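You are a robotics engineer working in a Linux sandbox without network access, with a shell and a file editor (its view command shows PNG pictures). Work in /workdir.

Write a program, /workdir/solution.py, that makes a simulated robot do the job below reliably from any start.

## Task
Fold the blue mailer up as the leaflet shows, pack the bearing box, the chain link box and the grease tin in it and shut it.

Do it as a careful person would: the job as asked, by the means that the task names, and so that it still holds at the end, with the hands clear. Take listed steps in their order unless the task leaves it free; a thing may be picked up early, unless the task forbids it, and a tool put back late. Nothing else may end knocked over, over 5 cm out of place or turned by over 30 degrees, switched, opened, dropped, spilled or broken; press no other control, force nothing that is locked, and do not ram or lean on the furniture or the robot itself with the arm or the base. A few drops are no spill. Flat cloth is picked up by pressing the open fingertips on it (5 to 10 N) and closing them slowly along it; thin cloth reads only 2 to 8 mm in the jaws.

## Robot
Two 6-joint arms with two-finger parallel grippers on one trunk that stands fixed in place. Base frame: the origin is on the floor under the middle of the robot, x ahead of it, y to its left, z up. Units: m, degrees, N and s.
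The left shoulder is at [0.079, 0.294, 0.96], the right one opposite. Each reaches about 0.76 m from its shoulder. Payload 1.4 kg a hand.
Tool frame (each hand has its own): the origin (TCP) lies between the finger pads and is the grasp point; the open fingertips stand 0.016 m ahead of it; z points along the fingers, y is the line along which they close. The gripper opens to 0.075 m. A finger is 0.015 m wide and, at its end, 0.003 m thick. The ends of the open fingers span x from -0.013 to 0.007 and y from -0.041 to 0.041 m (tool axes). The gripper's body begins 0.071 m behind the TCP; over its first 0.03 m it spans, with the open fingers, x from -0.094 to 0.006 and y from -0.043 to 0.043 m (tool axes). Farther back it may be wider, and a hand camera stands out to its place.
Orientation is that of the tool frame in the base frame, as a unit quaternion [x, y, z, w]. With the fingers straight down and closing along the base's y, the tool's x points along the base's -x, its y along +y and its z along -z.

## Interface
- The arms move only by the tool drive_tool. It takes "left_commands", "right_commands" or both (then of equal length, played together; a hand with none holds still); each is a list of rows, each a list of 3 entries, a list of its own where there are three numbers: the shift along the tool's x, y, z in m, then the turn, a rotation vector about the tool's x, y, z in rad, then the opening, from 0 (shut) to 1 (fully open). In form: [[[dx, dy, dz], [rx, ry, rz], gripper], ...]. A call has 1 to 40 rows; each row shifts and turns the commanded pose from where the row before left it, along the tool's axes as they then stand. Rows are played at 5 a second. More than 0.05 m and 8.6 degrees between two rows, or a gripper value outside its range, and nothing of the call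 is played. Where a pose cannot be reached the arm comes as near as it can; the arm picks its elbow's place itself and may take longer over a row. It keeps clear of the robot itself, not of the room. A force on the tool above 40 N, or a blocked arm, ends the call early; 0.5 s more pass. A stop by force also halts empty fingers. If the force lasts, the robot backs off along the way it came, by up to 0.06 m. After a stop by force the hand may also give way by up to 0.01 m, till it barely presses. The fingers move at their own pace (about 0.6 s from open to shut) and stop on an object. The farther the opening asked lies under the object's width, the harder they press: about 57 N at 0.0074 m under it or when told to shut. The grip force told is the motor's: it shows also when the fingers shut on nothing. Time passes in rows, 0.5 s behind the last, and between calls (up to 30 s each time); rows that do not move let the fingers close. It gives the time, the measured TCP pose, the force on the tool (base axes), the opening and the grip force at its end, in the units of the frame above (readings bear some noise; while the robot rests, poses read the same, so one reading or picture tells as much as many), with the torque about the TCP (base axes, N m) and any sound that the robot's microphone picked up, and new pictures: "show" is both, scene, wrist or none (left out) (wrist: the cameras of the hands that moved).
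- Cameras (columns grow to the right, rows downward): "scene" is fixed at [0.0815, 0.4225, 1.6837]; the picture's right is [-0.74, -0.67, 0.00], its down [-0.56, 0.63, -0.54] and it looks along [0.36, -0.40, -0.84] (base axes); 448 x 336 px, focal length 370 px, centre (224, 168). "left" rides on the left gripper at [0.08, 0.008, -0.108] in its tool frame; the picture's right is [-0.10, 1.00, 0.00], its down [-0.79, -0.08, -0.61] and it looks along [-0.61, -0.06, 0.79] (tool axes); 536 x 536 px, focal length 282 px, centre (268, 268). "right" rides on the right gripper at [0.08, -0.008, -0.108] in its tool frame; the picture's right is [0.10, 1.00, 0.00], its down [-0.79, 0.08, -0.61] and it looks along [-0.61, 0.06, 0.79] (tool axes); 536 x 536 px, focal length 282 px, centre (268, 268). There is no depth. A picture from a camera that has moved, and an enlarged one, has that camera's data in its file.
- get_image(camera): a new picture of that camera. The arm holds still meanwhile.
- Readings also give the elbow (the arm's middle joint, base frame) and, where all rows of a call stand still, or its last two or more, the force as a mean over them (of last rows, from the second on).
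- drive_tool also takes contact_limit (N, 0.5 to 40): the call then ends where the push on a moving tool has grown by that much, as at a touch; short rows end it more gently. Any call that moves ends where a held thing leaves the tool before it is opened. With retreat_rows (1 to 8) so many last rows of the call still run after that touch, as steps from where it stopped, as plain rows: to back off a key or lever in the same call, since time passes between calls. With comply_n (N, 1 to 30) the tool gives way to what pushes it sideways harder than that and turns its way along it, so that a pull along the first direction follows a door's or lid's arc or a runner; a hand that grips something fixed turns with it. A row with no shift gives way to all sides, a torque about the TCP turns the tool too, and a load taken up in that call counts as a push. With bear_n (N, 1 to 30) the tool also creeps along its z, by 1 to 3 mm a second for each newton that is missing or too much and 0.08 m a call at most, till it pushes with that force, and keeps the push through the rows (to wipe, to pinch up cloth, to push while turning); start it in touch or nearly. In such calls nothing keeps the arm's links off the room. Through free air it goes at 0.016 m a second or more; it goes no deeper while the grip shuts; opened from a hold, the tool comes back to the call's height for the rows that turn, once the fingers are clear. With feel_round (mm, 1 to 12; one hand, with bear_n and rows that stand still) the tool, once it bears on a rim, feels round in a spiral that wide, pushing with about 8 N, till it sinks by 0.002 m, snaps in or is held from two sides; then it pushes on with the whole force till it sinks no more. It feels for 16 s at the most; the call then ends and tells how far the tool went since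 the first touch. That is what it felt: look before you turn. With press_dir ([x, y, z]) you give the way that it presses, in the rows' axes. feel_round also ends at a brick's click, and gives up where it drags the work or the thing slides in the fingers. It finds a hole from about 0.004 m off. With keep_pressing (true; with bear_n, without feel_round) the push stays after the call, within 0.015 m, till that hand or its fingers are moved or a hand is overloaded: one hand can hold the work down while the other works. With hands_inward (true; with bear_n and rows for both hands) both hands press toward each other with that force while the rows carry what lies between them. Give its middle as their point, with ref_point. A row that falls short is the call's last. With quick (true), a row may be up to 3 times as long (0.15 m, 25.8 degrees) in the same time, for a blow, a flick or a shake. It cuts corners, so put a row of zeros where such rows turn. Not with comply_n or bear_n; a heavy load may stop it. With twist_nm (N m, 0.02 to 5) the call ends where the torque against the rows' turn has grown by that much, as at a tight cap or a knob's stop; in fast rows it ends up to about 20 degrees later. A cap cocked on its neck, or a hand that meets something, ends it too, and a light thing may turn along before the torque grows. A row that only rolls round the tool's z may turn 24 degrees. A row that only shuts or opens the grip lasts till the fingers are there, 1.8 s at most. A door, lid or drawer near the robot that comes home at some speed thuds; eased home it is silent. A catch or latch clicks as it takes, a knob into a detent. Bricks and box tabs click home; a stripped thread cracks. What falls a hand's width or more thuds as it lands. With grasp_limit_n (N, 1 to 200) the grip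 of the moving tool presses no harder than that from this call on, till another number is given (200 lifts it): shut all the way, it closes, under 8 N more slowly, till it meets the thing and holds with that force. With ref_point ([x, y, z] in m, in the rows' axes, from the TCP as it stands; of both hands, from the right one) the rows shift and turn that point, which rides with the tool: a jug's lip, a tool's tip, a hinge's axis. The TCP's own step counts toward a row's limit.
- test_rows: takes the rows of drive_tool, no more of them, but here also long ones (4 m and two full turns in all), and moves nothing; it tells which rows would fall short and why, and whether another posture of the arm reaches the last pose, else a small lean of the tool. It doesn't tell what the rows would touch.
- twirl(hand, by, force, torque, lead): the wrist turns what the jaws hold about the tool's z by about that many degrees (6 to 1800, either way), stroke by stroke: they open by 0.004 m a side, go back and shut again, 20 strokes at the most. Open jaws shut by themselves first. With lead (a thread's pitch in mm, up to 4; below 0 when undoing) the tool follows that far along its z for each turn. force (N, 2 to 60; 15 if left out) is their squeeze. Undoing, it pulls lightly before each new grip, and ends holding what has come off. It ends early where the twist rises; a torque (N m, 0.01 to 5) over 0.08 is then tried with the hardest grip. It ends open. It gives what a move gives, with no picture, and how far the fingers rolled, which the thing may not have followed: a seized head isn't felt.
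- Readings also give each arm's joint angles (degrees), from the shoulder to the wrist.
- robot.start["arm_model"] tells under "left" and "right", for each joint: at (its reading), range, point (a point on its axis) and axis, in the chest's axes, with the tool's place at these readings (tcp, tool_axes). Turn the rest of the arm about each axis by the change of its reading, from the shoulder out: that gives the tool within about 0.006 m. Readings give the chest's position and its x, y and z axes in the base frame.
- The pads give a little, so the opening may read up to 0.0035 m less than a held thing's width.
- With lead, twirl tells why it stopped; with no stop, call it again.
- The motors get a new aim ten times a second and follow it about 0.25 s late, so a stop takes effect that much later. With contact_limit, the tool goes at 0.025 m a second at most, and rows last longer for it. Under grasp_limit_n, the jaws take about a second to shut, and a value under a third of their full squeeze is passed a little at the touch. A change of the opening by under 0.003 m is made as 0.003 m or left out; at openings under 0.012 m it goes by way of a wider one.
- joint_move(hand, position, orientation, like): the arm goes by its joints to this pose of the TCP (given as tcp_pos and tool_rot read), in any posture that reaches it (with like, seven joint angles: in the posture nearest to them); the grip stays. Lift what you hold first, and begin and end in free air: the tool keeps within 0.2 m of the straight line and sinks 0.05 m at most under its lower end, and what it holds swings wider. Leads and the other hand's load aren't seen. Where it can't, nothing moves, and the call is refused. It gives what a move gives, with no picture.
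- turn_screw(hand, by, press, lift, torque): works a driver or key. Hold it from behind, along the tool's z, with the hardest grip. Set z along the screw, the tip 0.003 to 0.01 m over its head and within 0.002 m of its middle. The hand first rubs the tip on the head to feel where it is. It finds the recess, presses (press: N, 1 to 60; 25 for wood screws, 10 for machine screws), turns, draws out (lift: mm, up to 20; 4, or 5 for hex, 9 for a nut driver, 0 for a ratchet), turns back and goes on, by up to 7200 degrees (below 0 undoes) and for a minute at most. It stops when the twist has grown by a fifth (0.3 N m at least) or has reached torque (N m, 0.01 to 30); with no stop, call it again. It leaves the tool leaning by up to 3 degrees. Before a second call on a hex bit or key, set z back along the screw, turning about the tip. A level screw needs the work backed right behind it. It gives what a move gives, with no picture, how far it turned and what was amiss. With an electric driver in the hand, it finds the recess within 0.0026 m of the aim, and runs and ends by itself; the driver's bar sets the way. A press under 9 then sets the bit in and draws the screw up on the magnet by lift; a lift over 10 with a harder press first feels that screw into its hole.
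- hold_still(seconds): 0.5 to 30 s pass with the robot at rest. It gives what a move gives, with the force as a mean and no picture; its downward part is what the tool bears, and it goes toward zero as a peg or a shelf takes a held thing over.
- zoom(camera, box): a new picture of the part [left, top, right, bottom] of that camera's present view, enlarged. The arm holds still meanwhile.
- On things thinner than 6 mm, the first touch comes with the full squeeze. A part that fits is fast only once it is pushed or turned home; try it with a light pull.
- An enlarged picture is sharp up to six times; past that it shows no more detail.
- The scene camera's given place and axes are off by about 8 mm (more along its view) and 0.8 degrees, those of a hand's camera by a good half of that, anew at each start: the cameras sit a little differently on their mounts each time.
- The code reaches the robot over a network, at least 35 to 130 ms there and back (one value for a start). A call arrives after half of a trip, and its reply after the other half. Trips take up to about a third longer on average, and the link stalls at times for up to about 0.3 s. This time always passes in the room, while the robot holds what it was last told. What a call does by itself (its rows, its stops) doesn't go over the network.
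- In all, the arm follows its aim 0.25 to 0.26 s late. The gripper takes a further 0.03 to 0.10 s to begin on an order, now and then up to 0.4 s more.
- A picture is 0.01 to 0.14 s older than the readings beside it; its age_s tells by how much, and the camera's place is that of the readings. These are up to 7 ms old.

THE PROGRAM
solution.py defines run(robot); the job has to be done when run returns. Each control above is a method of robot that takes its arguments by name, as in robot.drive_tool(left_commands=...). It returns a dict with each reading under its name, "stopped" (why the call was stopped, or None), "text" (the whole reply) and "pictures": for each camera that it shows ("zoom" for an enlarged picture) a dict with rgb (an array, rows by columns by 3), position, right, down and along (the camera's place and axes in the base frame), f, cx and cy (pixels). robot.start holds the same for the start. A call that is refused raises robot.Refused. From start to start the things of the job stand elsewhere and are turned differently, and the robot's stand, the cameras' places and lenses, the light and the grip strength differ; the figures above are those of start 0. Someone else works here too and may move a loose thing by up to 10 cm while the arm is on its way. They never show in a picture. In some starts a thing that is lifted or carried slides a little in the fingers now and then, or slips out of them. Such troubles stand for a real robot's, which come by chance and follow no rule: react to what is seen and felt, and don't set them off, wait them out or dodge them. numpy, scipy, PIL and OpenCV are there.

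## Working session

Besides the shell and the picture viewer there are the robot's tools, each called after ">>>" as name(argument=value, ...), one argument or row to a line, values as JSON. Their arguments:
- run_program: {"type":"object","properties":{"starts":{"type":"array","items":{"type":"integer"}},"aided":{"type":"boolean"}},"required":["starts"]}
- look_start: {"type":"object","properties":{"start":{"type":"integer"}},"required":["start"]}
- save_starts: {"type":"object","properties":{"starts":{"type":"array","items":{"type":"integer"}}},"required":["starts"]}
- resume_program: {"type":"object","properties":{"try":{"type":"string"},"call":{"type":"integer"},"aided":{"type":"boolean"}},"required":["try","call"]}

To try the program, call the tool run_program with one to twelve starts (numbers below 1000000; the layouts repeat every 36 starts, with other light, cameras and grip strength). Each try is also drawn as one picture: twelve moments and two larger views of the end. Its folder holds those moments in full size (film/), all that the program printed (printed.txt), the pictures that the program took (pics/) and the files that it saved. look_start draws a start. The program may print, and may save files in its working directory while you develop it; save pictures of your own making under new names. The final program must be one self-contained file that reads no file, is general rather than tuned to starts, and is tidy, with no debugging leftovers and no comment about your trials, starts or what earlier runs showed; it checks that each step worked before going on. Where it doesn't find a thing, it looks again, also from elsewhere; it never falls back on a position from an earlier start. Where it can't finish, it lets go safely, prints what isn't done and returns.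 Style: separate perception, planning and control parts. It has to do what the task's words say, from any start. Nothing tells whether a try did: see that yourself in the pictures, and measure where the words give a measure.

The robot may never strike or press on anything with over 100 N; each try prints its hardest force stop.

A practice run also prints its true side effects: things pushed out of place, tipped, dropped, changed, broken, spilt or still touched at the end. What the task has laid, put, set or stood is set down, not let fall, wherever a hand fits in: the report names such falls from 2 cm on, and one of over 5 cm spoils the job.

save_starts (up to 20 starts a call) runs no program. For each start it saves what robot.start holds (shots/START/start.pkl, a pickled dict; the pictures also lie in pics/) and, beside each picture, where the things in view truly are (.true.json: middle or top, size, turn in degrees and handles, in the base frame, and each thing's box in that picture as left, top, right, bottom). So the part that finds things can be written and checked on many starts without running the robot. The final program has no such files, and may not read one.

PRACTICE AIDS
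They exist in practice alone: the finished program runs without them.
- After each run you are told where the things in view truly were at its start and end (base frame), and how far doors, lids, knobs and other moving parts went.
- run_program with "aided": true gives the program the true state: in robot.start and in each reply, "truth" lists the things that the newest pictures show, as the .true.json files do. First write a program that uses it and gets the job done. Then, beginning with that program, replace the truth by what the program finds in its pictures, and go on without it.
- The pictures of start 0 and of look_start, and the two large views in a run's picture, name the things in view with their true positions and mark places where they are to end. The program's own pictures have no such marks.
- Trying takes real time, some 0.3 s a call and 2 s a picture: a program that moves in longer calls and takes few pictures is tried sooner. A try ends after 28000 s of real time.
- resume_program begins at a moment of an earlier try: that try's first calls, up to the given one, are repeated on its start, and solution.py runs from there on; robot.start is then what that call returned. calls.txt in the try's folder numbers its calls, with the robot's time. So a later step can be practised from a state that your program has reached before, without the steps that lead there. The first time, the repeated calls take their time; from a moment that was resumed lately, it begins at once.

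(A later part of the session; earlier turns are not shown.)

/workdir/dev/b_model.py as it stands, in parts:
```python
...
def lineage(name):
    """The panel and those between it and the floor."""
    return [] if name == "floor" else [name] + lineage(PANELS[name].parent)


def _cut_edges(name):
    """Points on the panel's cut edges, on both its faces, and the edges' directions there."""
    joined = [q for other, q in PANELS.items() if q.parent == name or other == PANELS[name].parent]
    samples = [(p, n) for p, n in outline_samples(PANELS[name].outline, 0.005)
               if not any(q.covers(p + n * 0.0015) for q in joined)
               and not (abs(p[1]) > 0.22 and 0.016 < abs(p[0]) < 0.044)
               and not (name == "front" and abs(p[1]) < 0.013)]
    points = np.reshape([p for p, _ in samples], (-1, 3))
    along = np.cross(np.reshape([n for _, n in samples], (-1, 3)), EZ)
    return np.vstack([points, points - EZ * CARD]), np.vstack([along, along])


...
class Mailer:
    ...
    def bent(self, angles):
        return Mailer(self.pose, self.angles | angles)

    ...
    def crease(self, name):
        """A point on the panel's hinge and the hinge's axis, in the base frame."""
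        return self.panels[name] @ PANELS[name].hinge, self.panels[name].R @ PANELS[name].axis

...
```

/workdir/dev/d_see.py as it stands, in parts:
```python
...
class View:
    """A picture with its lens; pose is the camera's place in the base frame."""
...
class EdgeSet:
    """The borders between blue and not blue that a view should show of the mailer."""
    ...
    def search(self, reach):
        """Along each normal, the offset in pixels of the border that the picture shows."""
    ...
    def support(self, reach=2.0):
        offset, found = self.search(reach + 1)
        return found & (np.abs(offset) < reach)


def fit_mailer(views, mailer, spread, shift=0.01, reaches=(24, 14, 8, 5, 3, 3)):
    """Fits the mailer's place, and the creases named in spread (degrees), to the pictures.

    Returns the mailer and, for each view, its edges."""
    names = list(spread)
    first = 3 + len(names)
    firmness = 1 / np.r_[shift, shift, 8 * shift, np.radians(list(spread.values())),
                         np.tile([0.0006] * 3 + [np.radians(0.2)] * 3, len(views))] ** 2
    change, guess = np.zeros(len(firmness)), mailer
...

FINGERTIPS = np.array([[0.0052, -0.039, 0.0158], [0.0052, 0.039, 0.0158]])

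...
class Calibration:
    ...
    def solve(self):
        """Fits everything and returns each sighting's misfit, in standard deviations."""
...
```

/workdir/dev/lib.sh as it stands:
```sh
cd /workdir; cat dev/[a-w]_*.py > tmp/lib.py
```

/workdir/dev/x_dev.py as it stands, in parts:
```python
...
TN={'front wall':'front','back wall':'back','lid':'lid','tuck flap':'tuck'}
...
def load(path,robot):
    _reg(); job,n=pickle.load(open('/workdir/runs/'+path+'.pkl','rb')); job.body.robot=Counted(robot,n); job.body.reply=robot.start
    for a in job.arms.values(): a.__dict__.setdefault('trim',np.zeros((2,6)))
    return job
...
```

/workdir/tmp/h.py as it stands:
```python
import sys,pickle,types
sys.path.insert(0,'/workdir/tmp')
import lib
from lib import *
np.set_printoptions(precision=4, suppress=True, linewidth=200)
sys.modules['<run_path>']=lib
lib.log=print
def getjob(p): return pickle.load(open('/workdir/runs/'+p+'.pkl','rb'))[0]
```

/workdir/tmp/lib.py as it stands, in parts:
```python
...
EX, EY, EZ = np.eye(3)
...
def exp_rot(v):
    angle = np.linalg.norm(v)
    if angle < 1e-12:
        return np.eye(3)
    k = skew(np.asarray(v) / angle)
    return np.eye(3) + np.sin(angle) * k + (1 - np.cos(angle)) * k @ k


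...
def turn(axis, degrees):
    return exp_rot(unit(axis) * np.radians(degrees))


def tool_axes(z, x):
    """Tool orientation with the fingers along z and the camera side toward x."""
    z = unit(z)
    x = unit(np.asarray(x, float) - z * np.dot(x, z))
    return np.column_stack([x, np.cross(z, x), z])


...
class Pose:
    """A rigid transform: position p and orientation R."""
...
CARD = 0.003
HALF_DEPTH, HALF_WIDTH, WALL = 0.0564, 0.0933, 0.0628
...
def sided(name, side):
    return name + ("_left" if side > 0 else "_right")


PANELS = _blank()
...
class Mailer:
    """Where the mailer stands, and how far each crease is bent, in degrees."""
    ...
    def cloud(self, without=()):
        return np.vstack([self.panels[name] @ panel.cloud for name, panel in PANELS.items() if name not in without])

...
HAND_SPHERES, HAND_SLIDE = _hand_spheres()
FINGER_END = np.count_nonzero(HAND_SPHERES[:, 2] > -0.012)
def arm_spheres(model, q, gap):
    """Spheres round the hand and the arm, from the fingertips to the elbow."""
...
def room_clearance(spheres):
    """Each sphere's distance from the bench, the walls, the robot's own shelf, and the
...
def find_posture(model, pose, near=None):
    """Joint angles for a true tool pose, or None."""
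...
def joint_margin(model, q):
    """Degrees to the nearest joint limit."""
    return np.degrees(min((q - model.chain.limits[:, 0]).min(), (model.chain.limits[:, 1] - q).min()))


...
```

```bash
cd /workdir; cat tmp/carry.py; ls runs | tail -8; ls runs/030_start0 runs/030_start0/film; ls start0/pics
```

```text
from h import *
job=getjob('022_start0/c1')
def pose(M,wall,sd,th,e,psi,flip,rho=.038,s=.040):
    ear=sided('ear_'+wall,sd); B=M.bent({wall:th,ear:e}); P=B.panels[ear]; sg=1 if wall=='back' else -1
    p=P@[sg*(.0564+rho),sd*(.0899+s),-.0015]; u=sd*P.R[:,1]; h=sg*P.R[:,0]
    z=-np.cos(np.radians(psi))*u-np.sin(np.radians(psi))*h
    return Pose(p,tool_axes(z,flip*h)),B,ear
def merit(M,wall,sd,th,e,psi,flip):
    model=job.arms['left' if sd>0 else 'right'].model
    P,B,ear=pose(M,wall,sd,th,e,psi,flip)
    if P.R[2,2]>-.2 or (B.panels[ear]@PANELS[ear].outline)[:,2].min()<.738: return -9
    q=find_posture(model,P)
    if q is None: return -9
    S=arm_spheres(model,q,.003)
    cloud=np.vstack([B.panels[n]@p.cloud for n,p in PANELS.items() if n!=ear])
    return min(Space(cloud).clearance(S,True)*1e3+6,joint_margin(model,q),(np.degrees(q[2])-22)/1.5)
E=list(range(-60,100,10)); PS=list(range(-30,61,15))
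def dp(M,wall,sd,flip,TH,cap=20):
    G=np.array([[[merit(M,wall,sd,t,e,p,flip) for p in PS] for e in E] for t in TH])
    V=np.minimum(G[0],cap).copy(); C=np.zeros_like(V); back=[]
    for k in range(1,len(TH)):
        N=np.full_like(V,-99); NC=np.zeros_like(V); Bk={}
        for i in range(len(E)):
            for j in range(len(PS)):
                c=[(round(min(V[a,b],G[k,i,j])),-C[a,b]-abs(b-j)-.1*abs(a-i)**2,(a,b)) for a in range(max(0,i-3),min(len(E),i+4)) for b in range(max(0,j-1),min(len(PS),j+2))]
                N[i,j],c2,Bk[i,j]=max(c); NC[i,j]=-c2
        V,C=N,NC; back.append(Bk)
    ij=np.unravel_index((V-.01*C).argmax(),V.shape); path=[ij]
    for Bk in back[::-1]: path.append(Bk[path[-1]])
    return G.max((1,2)).round(),V.max(),[(E[i],PS[j]) for i,j in path[::-1]] if V.max()>0 else ''
024_start0
025_start0
026_start0
026_start50
027_start0
028_start0
029_start0
030_start0
runs/030_start0:
c2.pkl
c3.pkl
calls.txt
film
film.png
log.txt
pics
printed.txt
see110.pkl
see116.pkl
see118.pkl
see126.pkl
see128.pkl
see137.pkl
solution.py

runs/030_start0/film:
00_198s.png
01_210s.png
02_210s.png
03_221s.png
04_221s.png
05_238s.png
06_238s.png
07_252s.png
08_252s.png
09_267s.png
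10_267s.png
11_271s.png
000_left.json
000_left.png
000_right.json
000_right.png
000_scene.json
000_scene.png
```

View /workdir/runs/030_start0/film/11_271s.png

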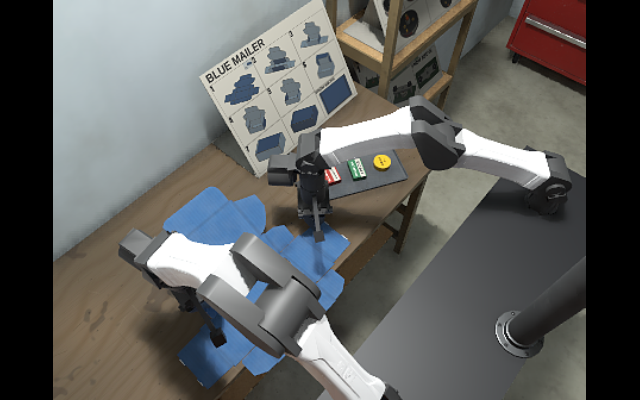

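```bash
cd /workdir; sh dev/lib.sh; cat > tmp/scan.py <<'EOF'
from h import *
from multiprocessing import Pool
job=getjob('022_start0/c1')
E=list(range(-45,100,15)); TH=[0,15,30,45,60,75,90,105,120,140,165]
trees={}
def tree(wall,sd,th,e):
    k=(wall,sd,th,e)
    if k not in trees:
        ear=sided('ear_'+wall,sd); B=Mailer(Pose(),{wall:th,ear:e})
        trees[k]=(cKDTree(B.cloud((ear,))),B.panels[ear],(B.panels[ear]@PANELS[ear].outline)[:,2].min()>-.004)
    return trees[k]
def merit(place,wall,sd,th,e,slant,flip):
    model=job.arms['left' if sd>0 else 'right'].model; o=1 if wall=='back' else -1
    T,P,ok=tree(wall,sd,th,e)
    if not ok: return -9
    g=Pose([o*(HALF_DEPTH+.034+slant*.00022),sd*.128,-CARD/2],tool_axes(turn(EZ,-o*sd*slant)@(-sd*EY),flip*o*EX))
    L=P@g
    if L.R[2,2]>-.15: return -9
    H=L@(HAND_SPHERES[FINGER_END:,:3]); r=HAND_SPHERES[FINGER_END:,3]
    m=min((T.query(H)[0]-.0015-r).min(),(H[:,2]+.003-r).min())*1e3+6
    if m<0: return -9
    q=find_posture(model,place@L)
    if q is None: return -9
    S=arm_spheres(model,q,.003)
    return min(m,room_clearance(S)[FINGER_END:].min()*1e3+6,joint_margin(model,q),(np.degrees(q[2])-22)/1.5)
def dp(a):
    x,y,yaw,wall,sd,slant,flip=a; place=Pose([x,y,.743],turn(EZ,yaw))
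    G=np.array([[merit(place,wall,sd,t,e,slant,flip) for e in E] for t in TH])
    V=np.minimum(G[-1],20); out=[V.max()]
    for k in range(len(TH)-2,-1,-1):
        V=np.array([min(G[k,i],V[max(0,i-2):i+3].max()) for i in range(len(E))]); out.append(V.max())
    return a,np.round(out[::-1]).astype(int),G
if __name__=='__main__':
    A=[(x,y,yaw,'back',1,s,f) for x in (.33,.40) for y in (.15,.24,.33) for yaw in (-50,-25,0,25,50) for s in (30,42) for f in (1,-1)]
    with Pool(2) as p: R=p.map(dp,A)
    R.sort(key=lambda r:-np.clip(r[1][:5],-3,10).sum())
    for a,o,G in R[:14]: print(a,o[:7])
EOF
cd tmp; time python3 scan.py
```

```text
(0.33, 0.24, 25, 'back', 1, 42, 1) [-9 -9  7 12 12 12 12]
(0.4, 0.15, 25, 'back', 1, 42, 1) [-9 -9  4  4 13 16 16]
(0.33, 0.15, 0, 'back', 1, 42, 1) [-9 -9 -9 12 20 20 20]
(0.33, 0.24, 0, 'back', 1, 42, 1) [-9 -9 -9 16 20 20 20]
(0.4, 0.24, 25, 'back', 1, 42, 1) [-9 -9 -9 17 20 20 20]
(0.33, 0.24, -25, 'back', 1, 42, 1) [-9 -9 -9  9  9  9  9]
(0.33, 0.15, 25, 'back', 1, 30, 1) [-9 -4  4  4  4  4  4]
(0.33, 0.24, 25, 'back', 1, 30, 1) [-9 -9  4  4  4  4  4]
(0.4, 0.24, 25, 'back', 1, 30, 1) [-9 -9  4  4  4  4  4]
(0.4, 0.24, 0, 'back', 1, 42, 1) [-9 -9 -9  4 17 17 17]
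(0.33, 0.15, -25, 'back', 1, 42, 1) [-9 -9 -9  3 17 17 17]
(0.33, 0.24, 0, 'back', 1, 30, 1) [-9 -9  2  2  2  2  2]
(0.33, 0.15, 0, 'back', 1, 30, 1) [-9 -9 -9  4  4  4  4]
(0.4, 0.15, 0, 'back', 1, 42, 1) [-9 -9 -9 -9 18 20 20]
real	0m14.607s
user	0m26.011s
sys	0m0.277s
```

```bash
cd /workdir/tmp; cat > t.py <<'EOF'
from scan import *
if __name__=='__main__':
  for wall in ('back','front'):
    A=[(x,y,yaw,wall,-1,s,f) for x in (.33,.39) for y in (.2,.26) for yaw in (-40,-20,0,20) for s in (32,42) for f in (1,-1)]
    with Pool(2) as p: R=p.map(dp,A)
    R.sort(key=lambda r:-np.clip(r[1][:7],-3,10).sum())
    for a,o,G in R[:7]: print(a,o[:8])
    print(E); print(np.c_[TH,np.round(R[0][2]).astype(int)])
EOF
python3 t.py
```

```text
(0.39, 0.26, -40, 'back', -1, 32, -1) [ 5  5  5  5  5  5  5 12]
(0.33, 0.26, 20, 'back', -1, 32, -1) [-9 -9 -9 -9  4  4  4  4]
(0.33, 0.26, -20, 'back', -1, 42, 1) [-9 -9 -9 -9 -9 -9  9 10]
(0.39, 0.2, -20, 'back', -1, 42, -1) [-9 -9 -9 -9 -9 -9  8  8]
(0.39, 0.26, -20, 'back', -1, 42, -1) [-9 -9 -9 -9 -9 -9  8  8]
(0.39, 0.26, -40, 'back', -1, 42, -1) [-9 -9 -9 -9 -9 -9  5  5]
(0.33, 0.26, 20, 'back', -1, 42, 1) [-9 -9 -9 -9 -9 -9  3  4]
[-45, -30, -15, 0, 15, 30, 45, 60, 75, 90]
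[[  0  -9  -9  -9  -9  -9 -13  -5  14  15  -9]
 [ 15  -9  -9  -9  -9  -9   7  18  28  20  -9]
 [ 30  -9  -9  -9 -14  -9   7  18  28  22  -9]
 [ 45  -9  -9  -9 -12  -9   7  18  28  20  -9]
 [ 60  -9  -9  -9  -8  -9   7  18  28  15  -9]
 [ 75  -9  -9  -9  -3  -9   7  18  28  -9  -9]
 [ 90 -10 -10  -9   1  -9   7  15  15  -9  -9]
 [105  18   7  -9   5  -9  -9  -9  -9  -9  -9]
 [120  18   7  -9  -6  -9  -9  -9  -9  -9  -9]
 [140  18   7  -9 -37  -9  -9  -9  -9  -9  -9]
 [165  12 -29  -9  -9  -9  -9  -9  -9  -9  -9]]
(0.39, 0.2, -40, 'front', -1, 42, -1) [-9 -9 11 20 20 20 20 20]
(0.39, 0.2, -20, 'front', -1, 42, -1) [-9 -9 18 18 18 18 20 20]
(0.39, 0.26, -20, 'front', -1, 32, -1) [-9  2  9  9  9  9  9 20]
(0.39, 0.26, -20, 'front', -1, 42, -1) [-9 -9 19 20 20 20 20 20]
(0.33, 0.2, 0, 'front', -1, 42, -1) [-9 -9 -1 18 18 18 18 20]
(0.33, 0.26, 0, 'front', -1, 42, -1) [-9 -9 -1 16 16 16 16 16]
(0.39, 0.26, -40, 'front', -1, 42, -1) [-9 -9 -9 17 20 20 20 20]
[-45, -30, -15, 0, 15, 30, 45, 60, 75, 90]
[[  0  -9  -9  -9  -9  -9  -9 -48  -9  -9  -9]
 [ 15  -9  -9  -9  -9 -48 -46 -46 -46  -9  -9]
 [ 30  -9  -9  -9 -48 -46 -45 -28  -7  11  -9]
 [ 45  -9  -9  -9 -46 -34 -25   6  24  25  -9]
 [ 60  -9  -9  -9 -28 -16  14  35  35  32  13]
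 [ 75  -9  -9 -28  -7  20  35  35  35  35  18]
 [ 90 -15  -8   7  26  18  18  18  18  22  18]
 [105  -4  -3  18  21   4  -9  -9  -9  -9  -9]
 [120 -14   1  26  12  -9  -9  -9  -9  -9  -9]
 [140  10  11  35  -2  -9  -9  -9  -9  -9  -9]
 [165  31  17   9  -9  -9  -9  -9  -9  -9  -9]]
```

```bash
cd /workdir/tmp; cat > t.py <<'EOF'
from scan import *
if __name__=='__main__':
    A=[(x,y,yaw,'back',1,s,f) for x in (.38,.44,.49) for y in (.12,.2,.3) for yaw in (35,50,65,80) for s in (34,42) for f in (1,-1)]
    with Pool(2) as p: R=p.map(dp,A)
    R.sort(key=lambda r:-np.clip(r[1][:5],-3,12).sum())
    for a,o,G in R[:9]: print(a,o[:8])
    print(E); print(np.c_[TH,np.round(R[0][2]).astype(int)])
EOF
python3 t.py
```

```text
(0.44, 0.12, 35, 'back', 1, 34, -1) [5 5 5 5 5 5 6 6]
(0.44, 0.12, 50, 'back', 1, 34, -1) [5 5 5 5 5 5 5 5]
(0.44, 0.12, 65, 'back', 1, 34, -1) [ 5  5  5  5  5  5 14 14]
(0.49, 0.12, 50, 'back', 1, 34, -1) [ 5  5  5  5  5  5 16 16]
(0.49, 0.12, 65, 'back', 1, 34, -1) [ 5  5  5  5  5  5 16 16]
(0.49, 0.12, 80, 'back', 1, 34, -1) [ 5  5  5  5  5  5 16 16]
(0.49, 0.2, 50, 'back', 1, 34, -1) [5 5 5 5 5 5 6 9]
(0.49, 0.2, 65, 'back', 1, 34, -1) [ 5  5  5  5  5  5 16 16]
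(0.49, 0.2, 80, 'back', 1, 34, -1) [ 5  5  5  5  5  5 16 16]
[-45, -30, -15, 0, 15, 30, 45, 60, 75, 90]
[[  0  -9  -9  -9  -9  -9  -9  12   9  -9  -9]
 [ 15  -9  -9  -9  -9  -9   6  16  25  27  14]
 [ 30  -9  -9  -9   4  -9   6  16  25  32  36]
 [ 45  -9  -9  -9   5  -9   6  16  25  32  36]
 [ 60  -9  -9  -9   5  -9   6  16  25  32  36]
 [ 75  -9  -9  -9   5  -9   6  16  25  32  36]
 [ 90  -9   6  -9   5  -9   6  15  18  21  19]
 [105   3   6  -9   5  -9  -9  -9  -9  -9  -9]
 [120   9   6  -9   5  -9  -9  -9  -9  -9  -9]
 [140  13   6  -9  -9  -9  -9  -9  -9  -9  -9]
 [165  13  -9  -9  -9  -9  -9  -9  -9  -9  -9]]
```

```bash
cd /workdir/tmp; cat > t.py <<'EOF'
import scan
from scan import *
def best(place,wall,slant,flip,TH,E,e0=None):
    G=np.array([[merit(place,wall,1,t,e,slant,flip) for e in E] for t in TH])
    V=np.minimum(G[-1],25); 
    for k in range(len(TH)-2,-1,-1):
        V=np.array([min(G[k,i],V[max(0,i-2):i+3].max()) for i in range(len(E))])
    return V.max(),G
def both(a):
    x,y,yaw=a; place=Pose([x,y,.743],turn(EZ,yaw))
    A=[(round(best(place,'back',s,-1,[0,15,40,70,94],[40,50,60,70])[0]),s) for s in (24,28,32,36)]
    B=[(round(best(place,'back',s,1,[42,55,70,88,100,115,135,165],[-40,-30,-20,-10,0,10,20,30,40,50])[0]),s) for s in (36,39,42,46)]
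    return a,max(A),max(B)
if __name__=='__main__':
    A=[(x,y,yaw) for x in (.35,.38,.41) for y in (.2,.24,.28) for yaw in (0,12,24,36)]
    with Pool(2) as p: R=p.map(both,A)
    R.sort(key=lambda r:-min(r[1][0],r[2][0])-.1*r[2][0])
    for r in R[:14]: print(r)
EOF
python3 t.py
```

```text
((0.35, 0.2, 12), (-9, 36), (17, 39))
((0.35, 0.24, 24), (-9, 36), (16, 39))
((0.38, 0.2, 12), (-9, 36), (15, 39))
((0.38, 0.2, 24), (-9, 36), (15, 42))
((0.35, 0.2, 24), (-9, 36), (14, 39))
((0.41, 0.2, 24), (-9, 36), (14, 39))
((0.41, 0.24, 36), (-9, 36), (14, 39))
((0.35, 0.24, 12), (-9, 36), (13, 36))
((0.38, 0.24, 24), (-9, 36), (13, 39))
((0.41, 0.2, 12), (-9, 36), (13, 36))
((0.35, 0.24, 0), (-9, 36), (12, 39))
((0.35, 0.28, 12), (-9, 36), (12, 46))
((0.35, 0.2, 0), (-9, 36), (11, 42))
((0.38, 0.28, 12), (-9, 36), (11, 42))
```

```bash
cd /workdir; python3 - <<'EOF'
import re
s=open('dev/d_see.py').read()
a=s.index('def fit_mailer('); b=s.index('FINGERTIPS = ')
new='''class Sighting:
    """A fit of the mailer to some views: its merit, the share of its edges that show, and
    how unsure, in degrees, each fitted crease and, in m, its place still are."""

    def __init__(self, mailer, edge_sets, doubt, shift):
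        self.mailer, self.doubt, self.shift = mailer, doubt, shift
        self.owners = np.concatenate([edges.owners for edges in edge_sets])
        self.shown = np.concatenate([edges.support() for edges in edge_sets])
        self.merit = self.shown.sum() - 0.5 * np.sum(~self.shown)

    def share(self, name=None):
        """The share of the edges that show, of those that move with this crease or of all."""
        chosen = self.shown[np.isin(self.owners, carried_by(name))] if name else self.shown
        return chosen.sum() / (len(chosen) + 2)


def pixel_rates(mailer, names, owners, points, slope):
    """How edge points move in the picture as the mailer shifts and turns and these creases bend."""
    rates = [slope[:, 0], slope[:, 1], np.cross(points - mailer.pose.p, slope)[:, 2]]
    for name in names:
        hinge, axis = mailer.crease(name)
        rates.append(np.isin(owners, carried_by(name)) * (np.cross(points - hinge, slope) @ axis))
    return np.transpose(rates)


def fit_mailer(views, guess, spread, shift=0.01, reaches=(24, 14, 8, 5, 3, 3), panels=PANELS):
    """Fits the mailer's place, and the creases named in spread (degrees), to these panels' edges."""
    names = list(spread)
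    first = 3 + len(names)
    firmness = 1 / np.r_[shift, shift, 8 * shift, np.radians(list(spread.values())),
                         np.tile([0.0006] * 3 + [np.radians(0.2)] * 3, len(views))] ** 2
    change = np.zeros(len(firmness))

    def state():
        pose = Pose(guess.pose.p + [*change[:2], 0], exp_rot(change[2] * EZ) @ guess.pose.R)
        bends = {name: guess.angles[name] + np.degrees(d) for name, d in zip(names, change[3:])}
        fitted = Mailer(pose, guess.angles | bends)
        cameras = [Pose(view.pose.p + d[:3], exp_rot(d[3:]) @ view.pose.R)
                   for view, d in zip(views, change[first:].reshape(-1, 6))]
        return fitted, [EdgeSet(view, camera, fitted, panels) for view, camera in zip(views, cameras)]

    for reach in reaches:
        mailer, edge_sets = state()
        rows, misses = [], []
        for k, edges in enumerate(edge_sets):
            offset, found = edges.search(reach)
            points, slope = edges.points[found], edges.slope[found]
            block = np.zeros((len(points), len(change)))
            block[:, :first] = pixel_rates(mailer, names, edges.owners[found], points, slope)
            block[:, first + 6 * k:first + 6 * k + 6] = -np.c_[slope, np.cross(points - edges.view.pose.p, slope)]
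            rows.append(block)
            misses.append(offset[found])
        rows, misses = np.vstack(rows), np.concatenate(misses)
        step, scale = np.zeros(len(change)), max(0.7, reach / 5)
        for k in range(7):
            weight = 1 / (1 + ((misses - rows @ step) / (scale * max(1, 4 - k))) ** 2) / (2 * scale) ** 2
            info = rows.T @ (rows * weight[:, None]) + np.diag(firmness)
            step = np.linalg.solve(info, rows.T @ (weight * misses) - firmness * change)
        change += step
    sigma = np.sqrt(np.diag(np.linalg.inv(info)))
    return Sighting(*state(), dict(zip(names, np.degrees(sigma[3:]))), max(*sigma[:2], sigma[2] / 8))


def scan_crease(views, mailer, name, spread):
    """The mailer with this crease at the angle, near the present one, at which its edges show best."""
    def merit(bent):
        total = -0.7 * ((bent.angles[name] - mailer.angles[name]) / spread) ** 2
        for view in views:
            offset, found = EdgeSet(view, view.pose, bent).search(6)
            total += np.sum(found / (1 + (offset / 3) ** 2) - 0.3)
        return total

    pace = 2.0 if len(carried_by(name)) > 2 else 4.0
    angles = mailer.angles[name] + np.arange(-2.5 * spread, 2.5 * spread + 1, pace)
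    return max((mailer.bent({name: angle}) for angle in angles), key=merit)


def track_mailer(views, guess, spread, shift=0.01):
    """Finds the mailer near a guess; the creases with a wide spread are searched one by one."""
    loose = [name for name in PANELS if spread.get(name, 0) > 6]
    steady = [name for name in PANELS if not set(lineage(name)) & set(loose)]
    plain = fit_mailer(views, guess, spread, shift)
    if not loose:
        return plain
    mailer = fit_mailer(views, guess, {n: s for n, s in spread.items() if n in steady}, shift, panels=steady).mailer
    for name in loose:
        mailer = scan_crease(views, mailer, name, spread[name])
    return max(plain, fit_mailer(views, mailer, spread, shift, (8, 5, 3, 3)), key=lambda seen: seen.merit)


'''
s=s[:a]+new+s[b:]
open('dev/d_see.py','w').write(s)
s=open('dev/b_model.py').read()
s=s.replace('''def _cut_edges(name):''','''def carried_by(name):
    """The panels that move when this crease bends."""
    return [panel for panel in PANELS if name in lineage(panel)]


def _cut_edges(name):''')
open('dev/b_model.py','w').write(s)
EOF
sh dev/lib.sh; cat > tmp/see.py <<'EOF'
from h import *
import glob,time
exec(open('/workdir/dev/x_dev.py').read().split("TN=")[1].join(["TN=",""]).split("def angles")[0])
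def loadsee(f):
    V,p,R,A,T=pickle.load(open(f,'rb'))
    views=[View(v[0],Pose(v[1],v[2]),v[3]) for v in V]
    return views,Mailer(Pose(p,R),A),{TN.get(k,k):t['now'] for k,t in T.items() if 'now' in t}
EOF
cat > tmp/t.py <<'EOF'
from see import *
rng=np.random.default_rng(0)
for f in sorted(glob.glob('/workdir/runs/030_start0/see*.pkl'))[1:]:
    views,M,T=loadsee(f); out=[]
    for k in range(4):
        sp={'back':8,'lid':3,'ear_back_left':15}
        G=Mailer(Pose(M.pose.p+[*rng.normal(0,.004,2),0],turn(EZ,rng.normal(0,1.5))@M.pose.R),{n:T[n]+rng.normal(0,s*1.2) for n,s in sp.items()})
        t=time.time(); S=track_mailer(views,G,sp)
        out.append(' '.join('%.0f'%(S.mailer.angles[n]-T[n]) for n in sp))
    print(f[-10:],len(views),[T[n] for n in sp],out,'%.1fs'%(time.time()-t),'share',np.round([S.share()]+[S.share(n) for n in sp],2),np.round(list(S.doubt.values()),1),'%.1f'%(S.shift*1e3))
EOF
cd tmp; python3 t.py
```

```text
Traceback (most recent call last):
  File "/workdir/tmp/t.py", line 7, in <module>
    G=Mailer(Pose(M.pose.p+[*rng.normal(0,.004,2),0],turn(EZ,rng.normal(0,1.5))@M.pose.R),{n:T[n]+rng.normal(0,s*1.2) for n,s in sp.items()})
                                                                                             ~^^^
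KeyError: 'lid'
```

```bash
cd /workdir/tmp; sed -i "s/return views,Mailer(Pose(p,R),A),{TN/return views,Mailer(Pose(p,R),A),dict.fromkeys(A,0)|{TN/" see.py; python3 t.py; python3 -c "
import pickle;print({k:v.get('now') for k,v in pickle.load(open('/workdir/runs/030_start0/see137.pkl','rb'))[4].items()})"
```

```text
see116.pkl 2 [0.0, 0, 21.7] ['-3 3 -2', '-3 3 -2', '-1 1 -1', '-2 2 -1'] 0.4s share [0.78 0.84 0.91 0.9 ] [0.5 0.6 1. ] 0.6
see118.pkl 1 [0, 0, 21.7] ['-0 0 -0', '-0 0 -0', '0 -0 -0', '-1 1 -0'] 0.3s share [0.89 0.89 0.9  0.79] [0.6 0.6 0.5] 1.1
see126.pkl 2 [20.8, 0, 44.2] ['-1 1 -0', '-1 1 -0', '-2 2 -1', '-1 1 -0'] 0.5s share [0.83 0.85 0.9  0.88] [0.5 0.6 0.6] 0.6
see128.pkl 1 [0, 0, 44.2] ['-21 -3 6', '21 -1 0', '22 -1 0', '20 0 13'] 0.2s share [0.58 0.43 0.44 0.  ] [ 1.2  2.3 15. ] 1.2
see137.pkl 2 [32.8, 0, 45.1] ['-1 1 -0', '-1 1 -0', '-1 1 -0', '-1 1 -0'] 0.5s share [0.74 0.69 0.63 0.73] [0.6 0.9 0.6] 0.6
{'blue mailer': None, 'bearing box': None, 'inside': None, 'chain link box': None, 'grease tin': None, 'right inner wall': 0.3, 'right wall top': -0.3, 'left back ear': 45.1, 'right outer wall': -0.0, 'right back ear': 0.2, 'left outer wall': 0.0, 'left lid wing': 0.1, 'left wall top': 0.1, 'back wall': 32.8, 'left inner wall': -0.0, 'right front ear': 0.8}
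```

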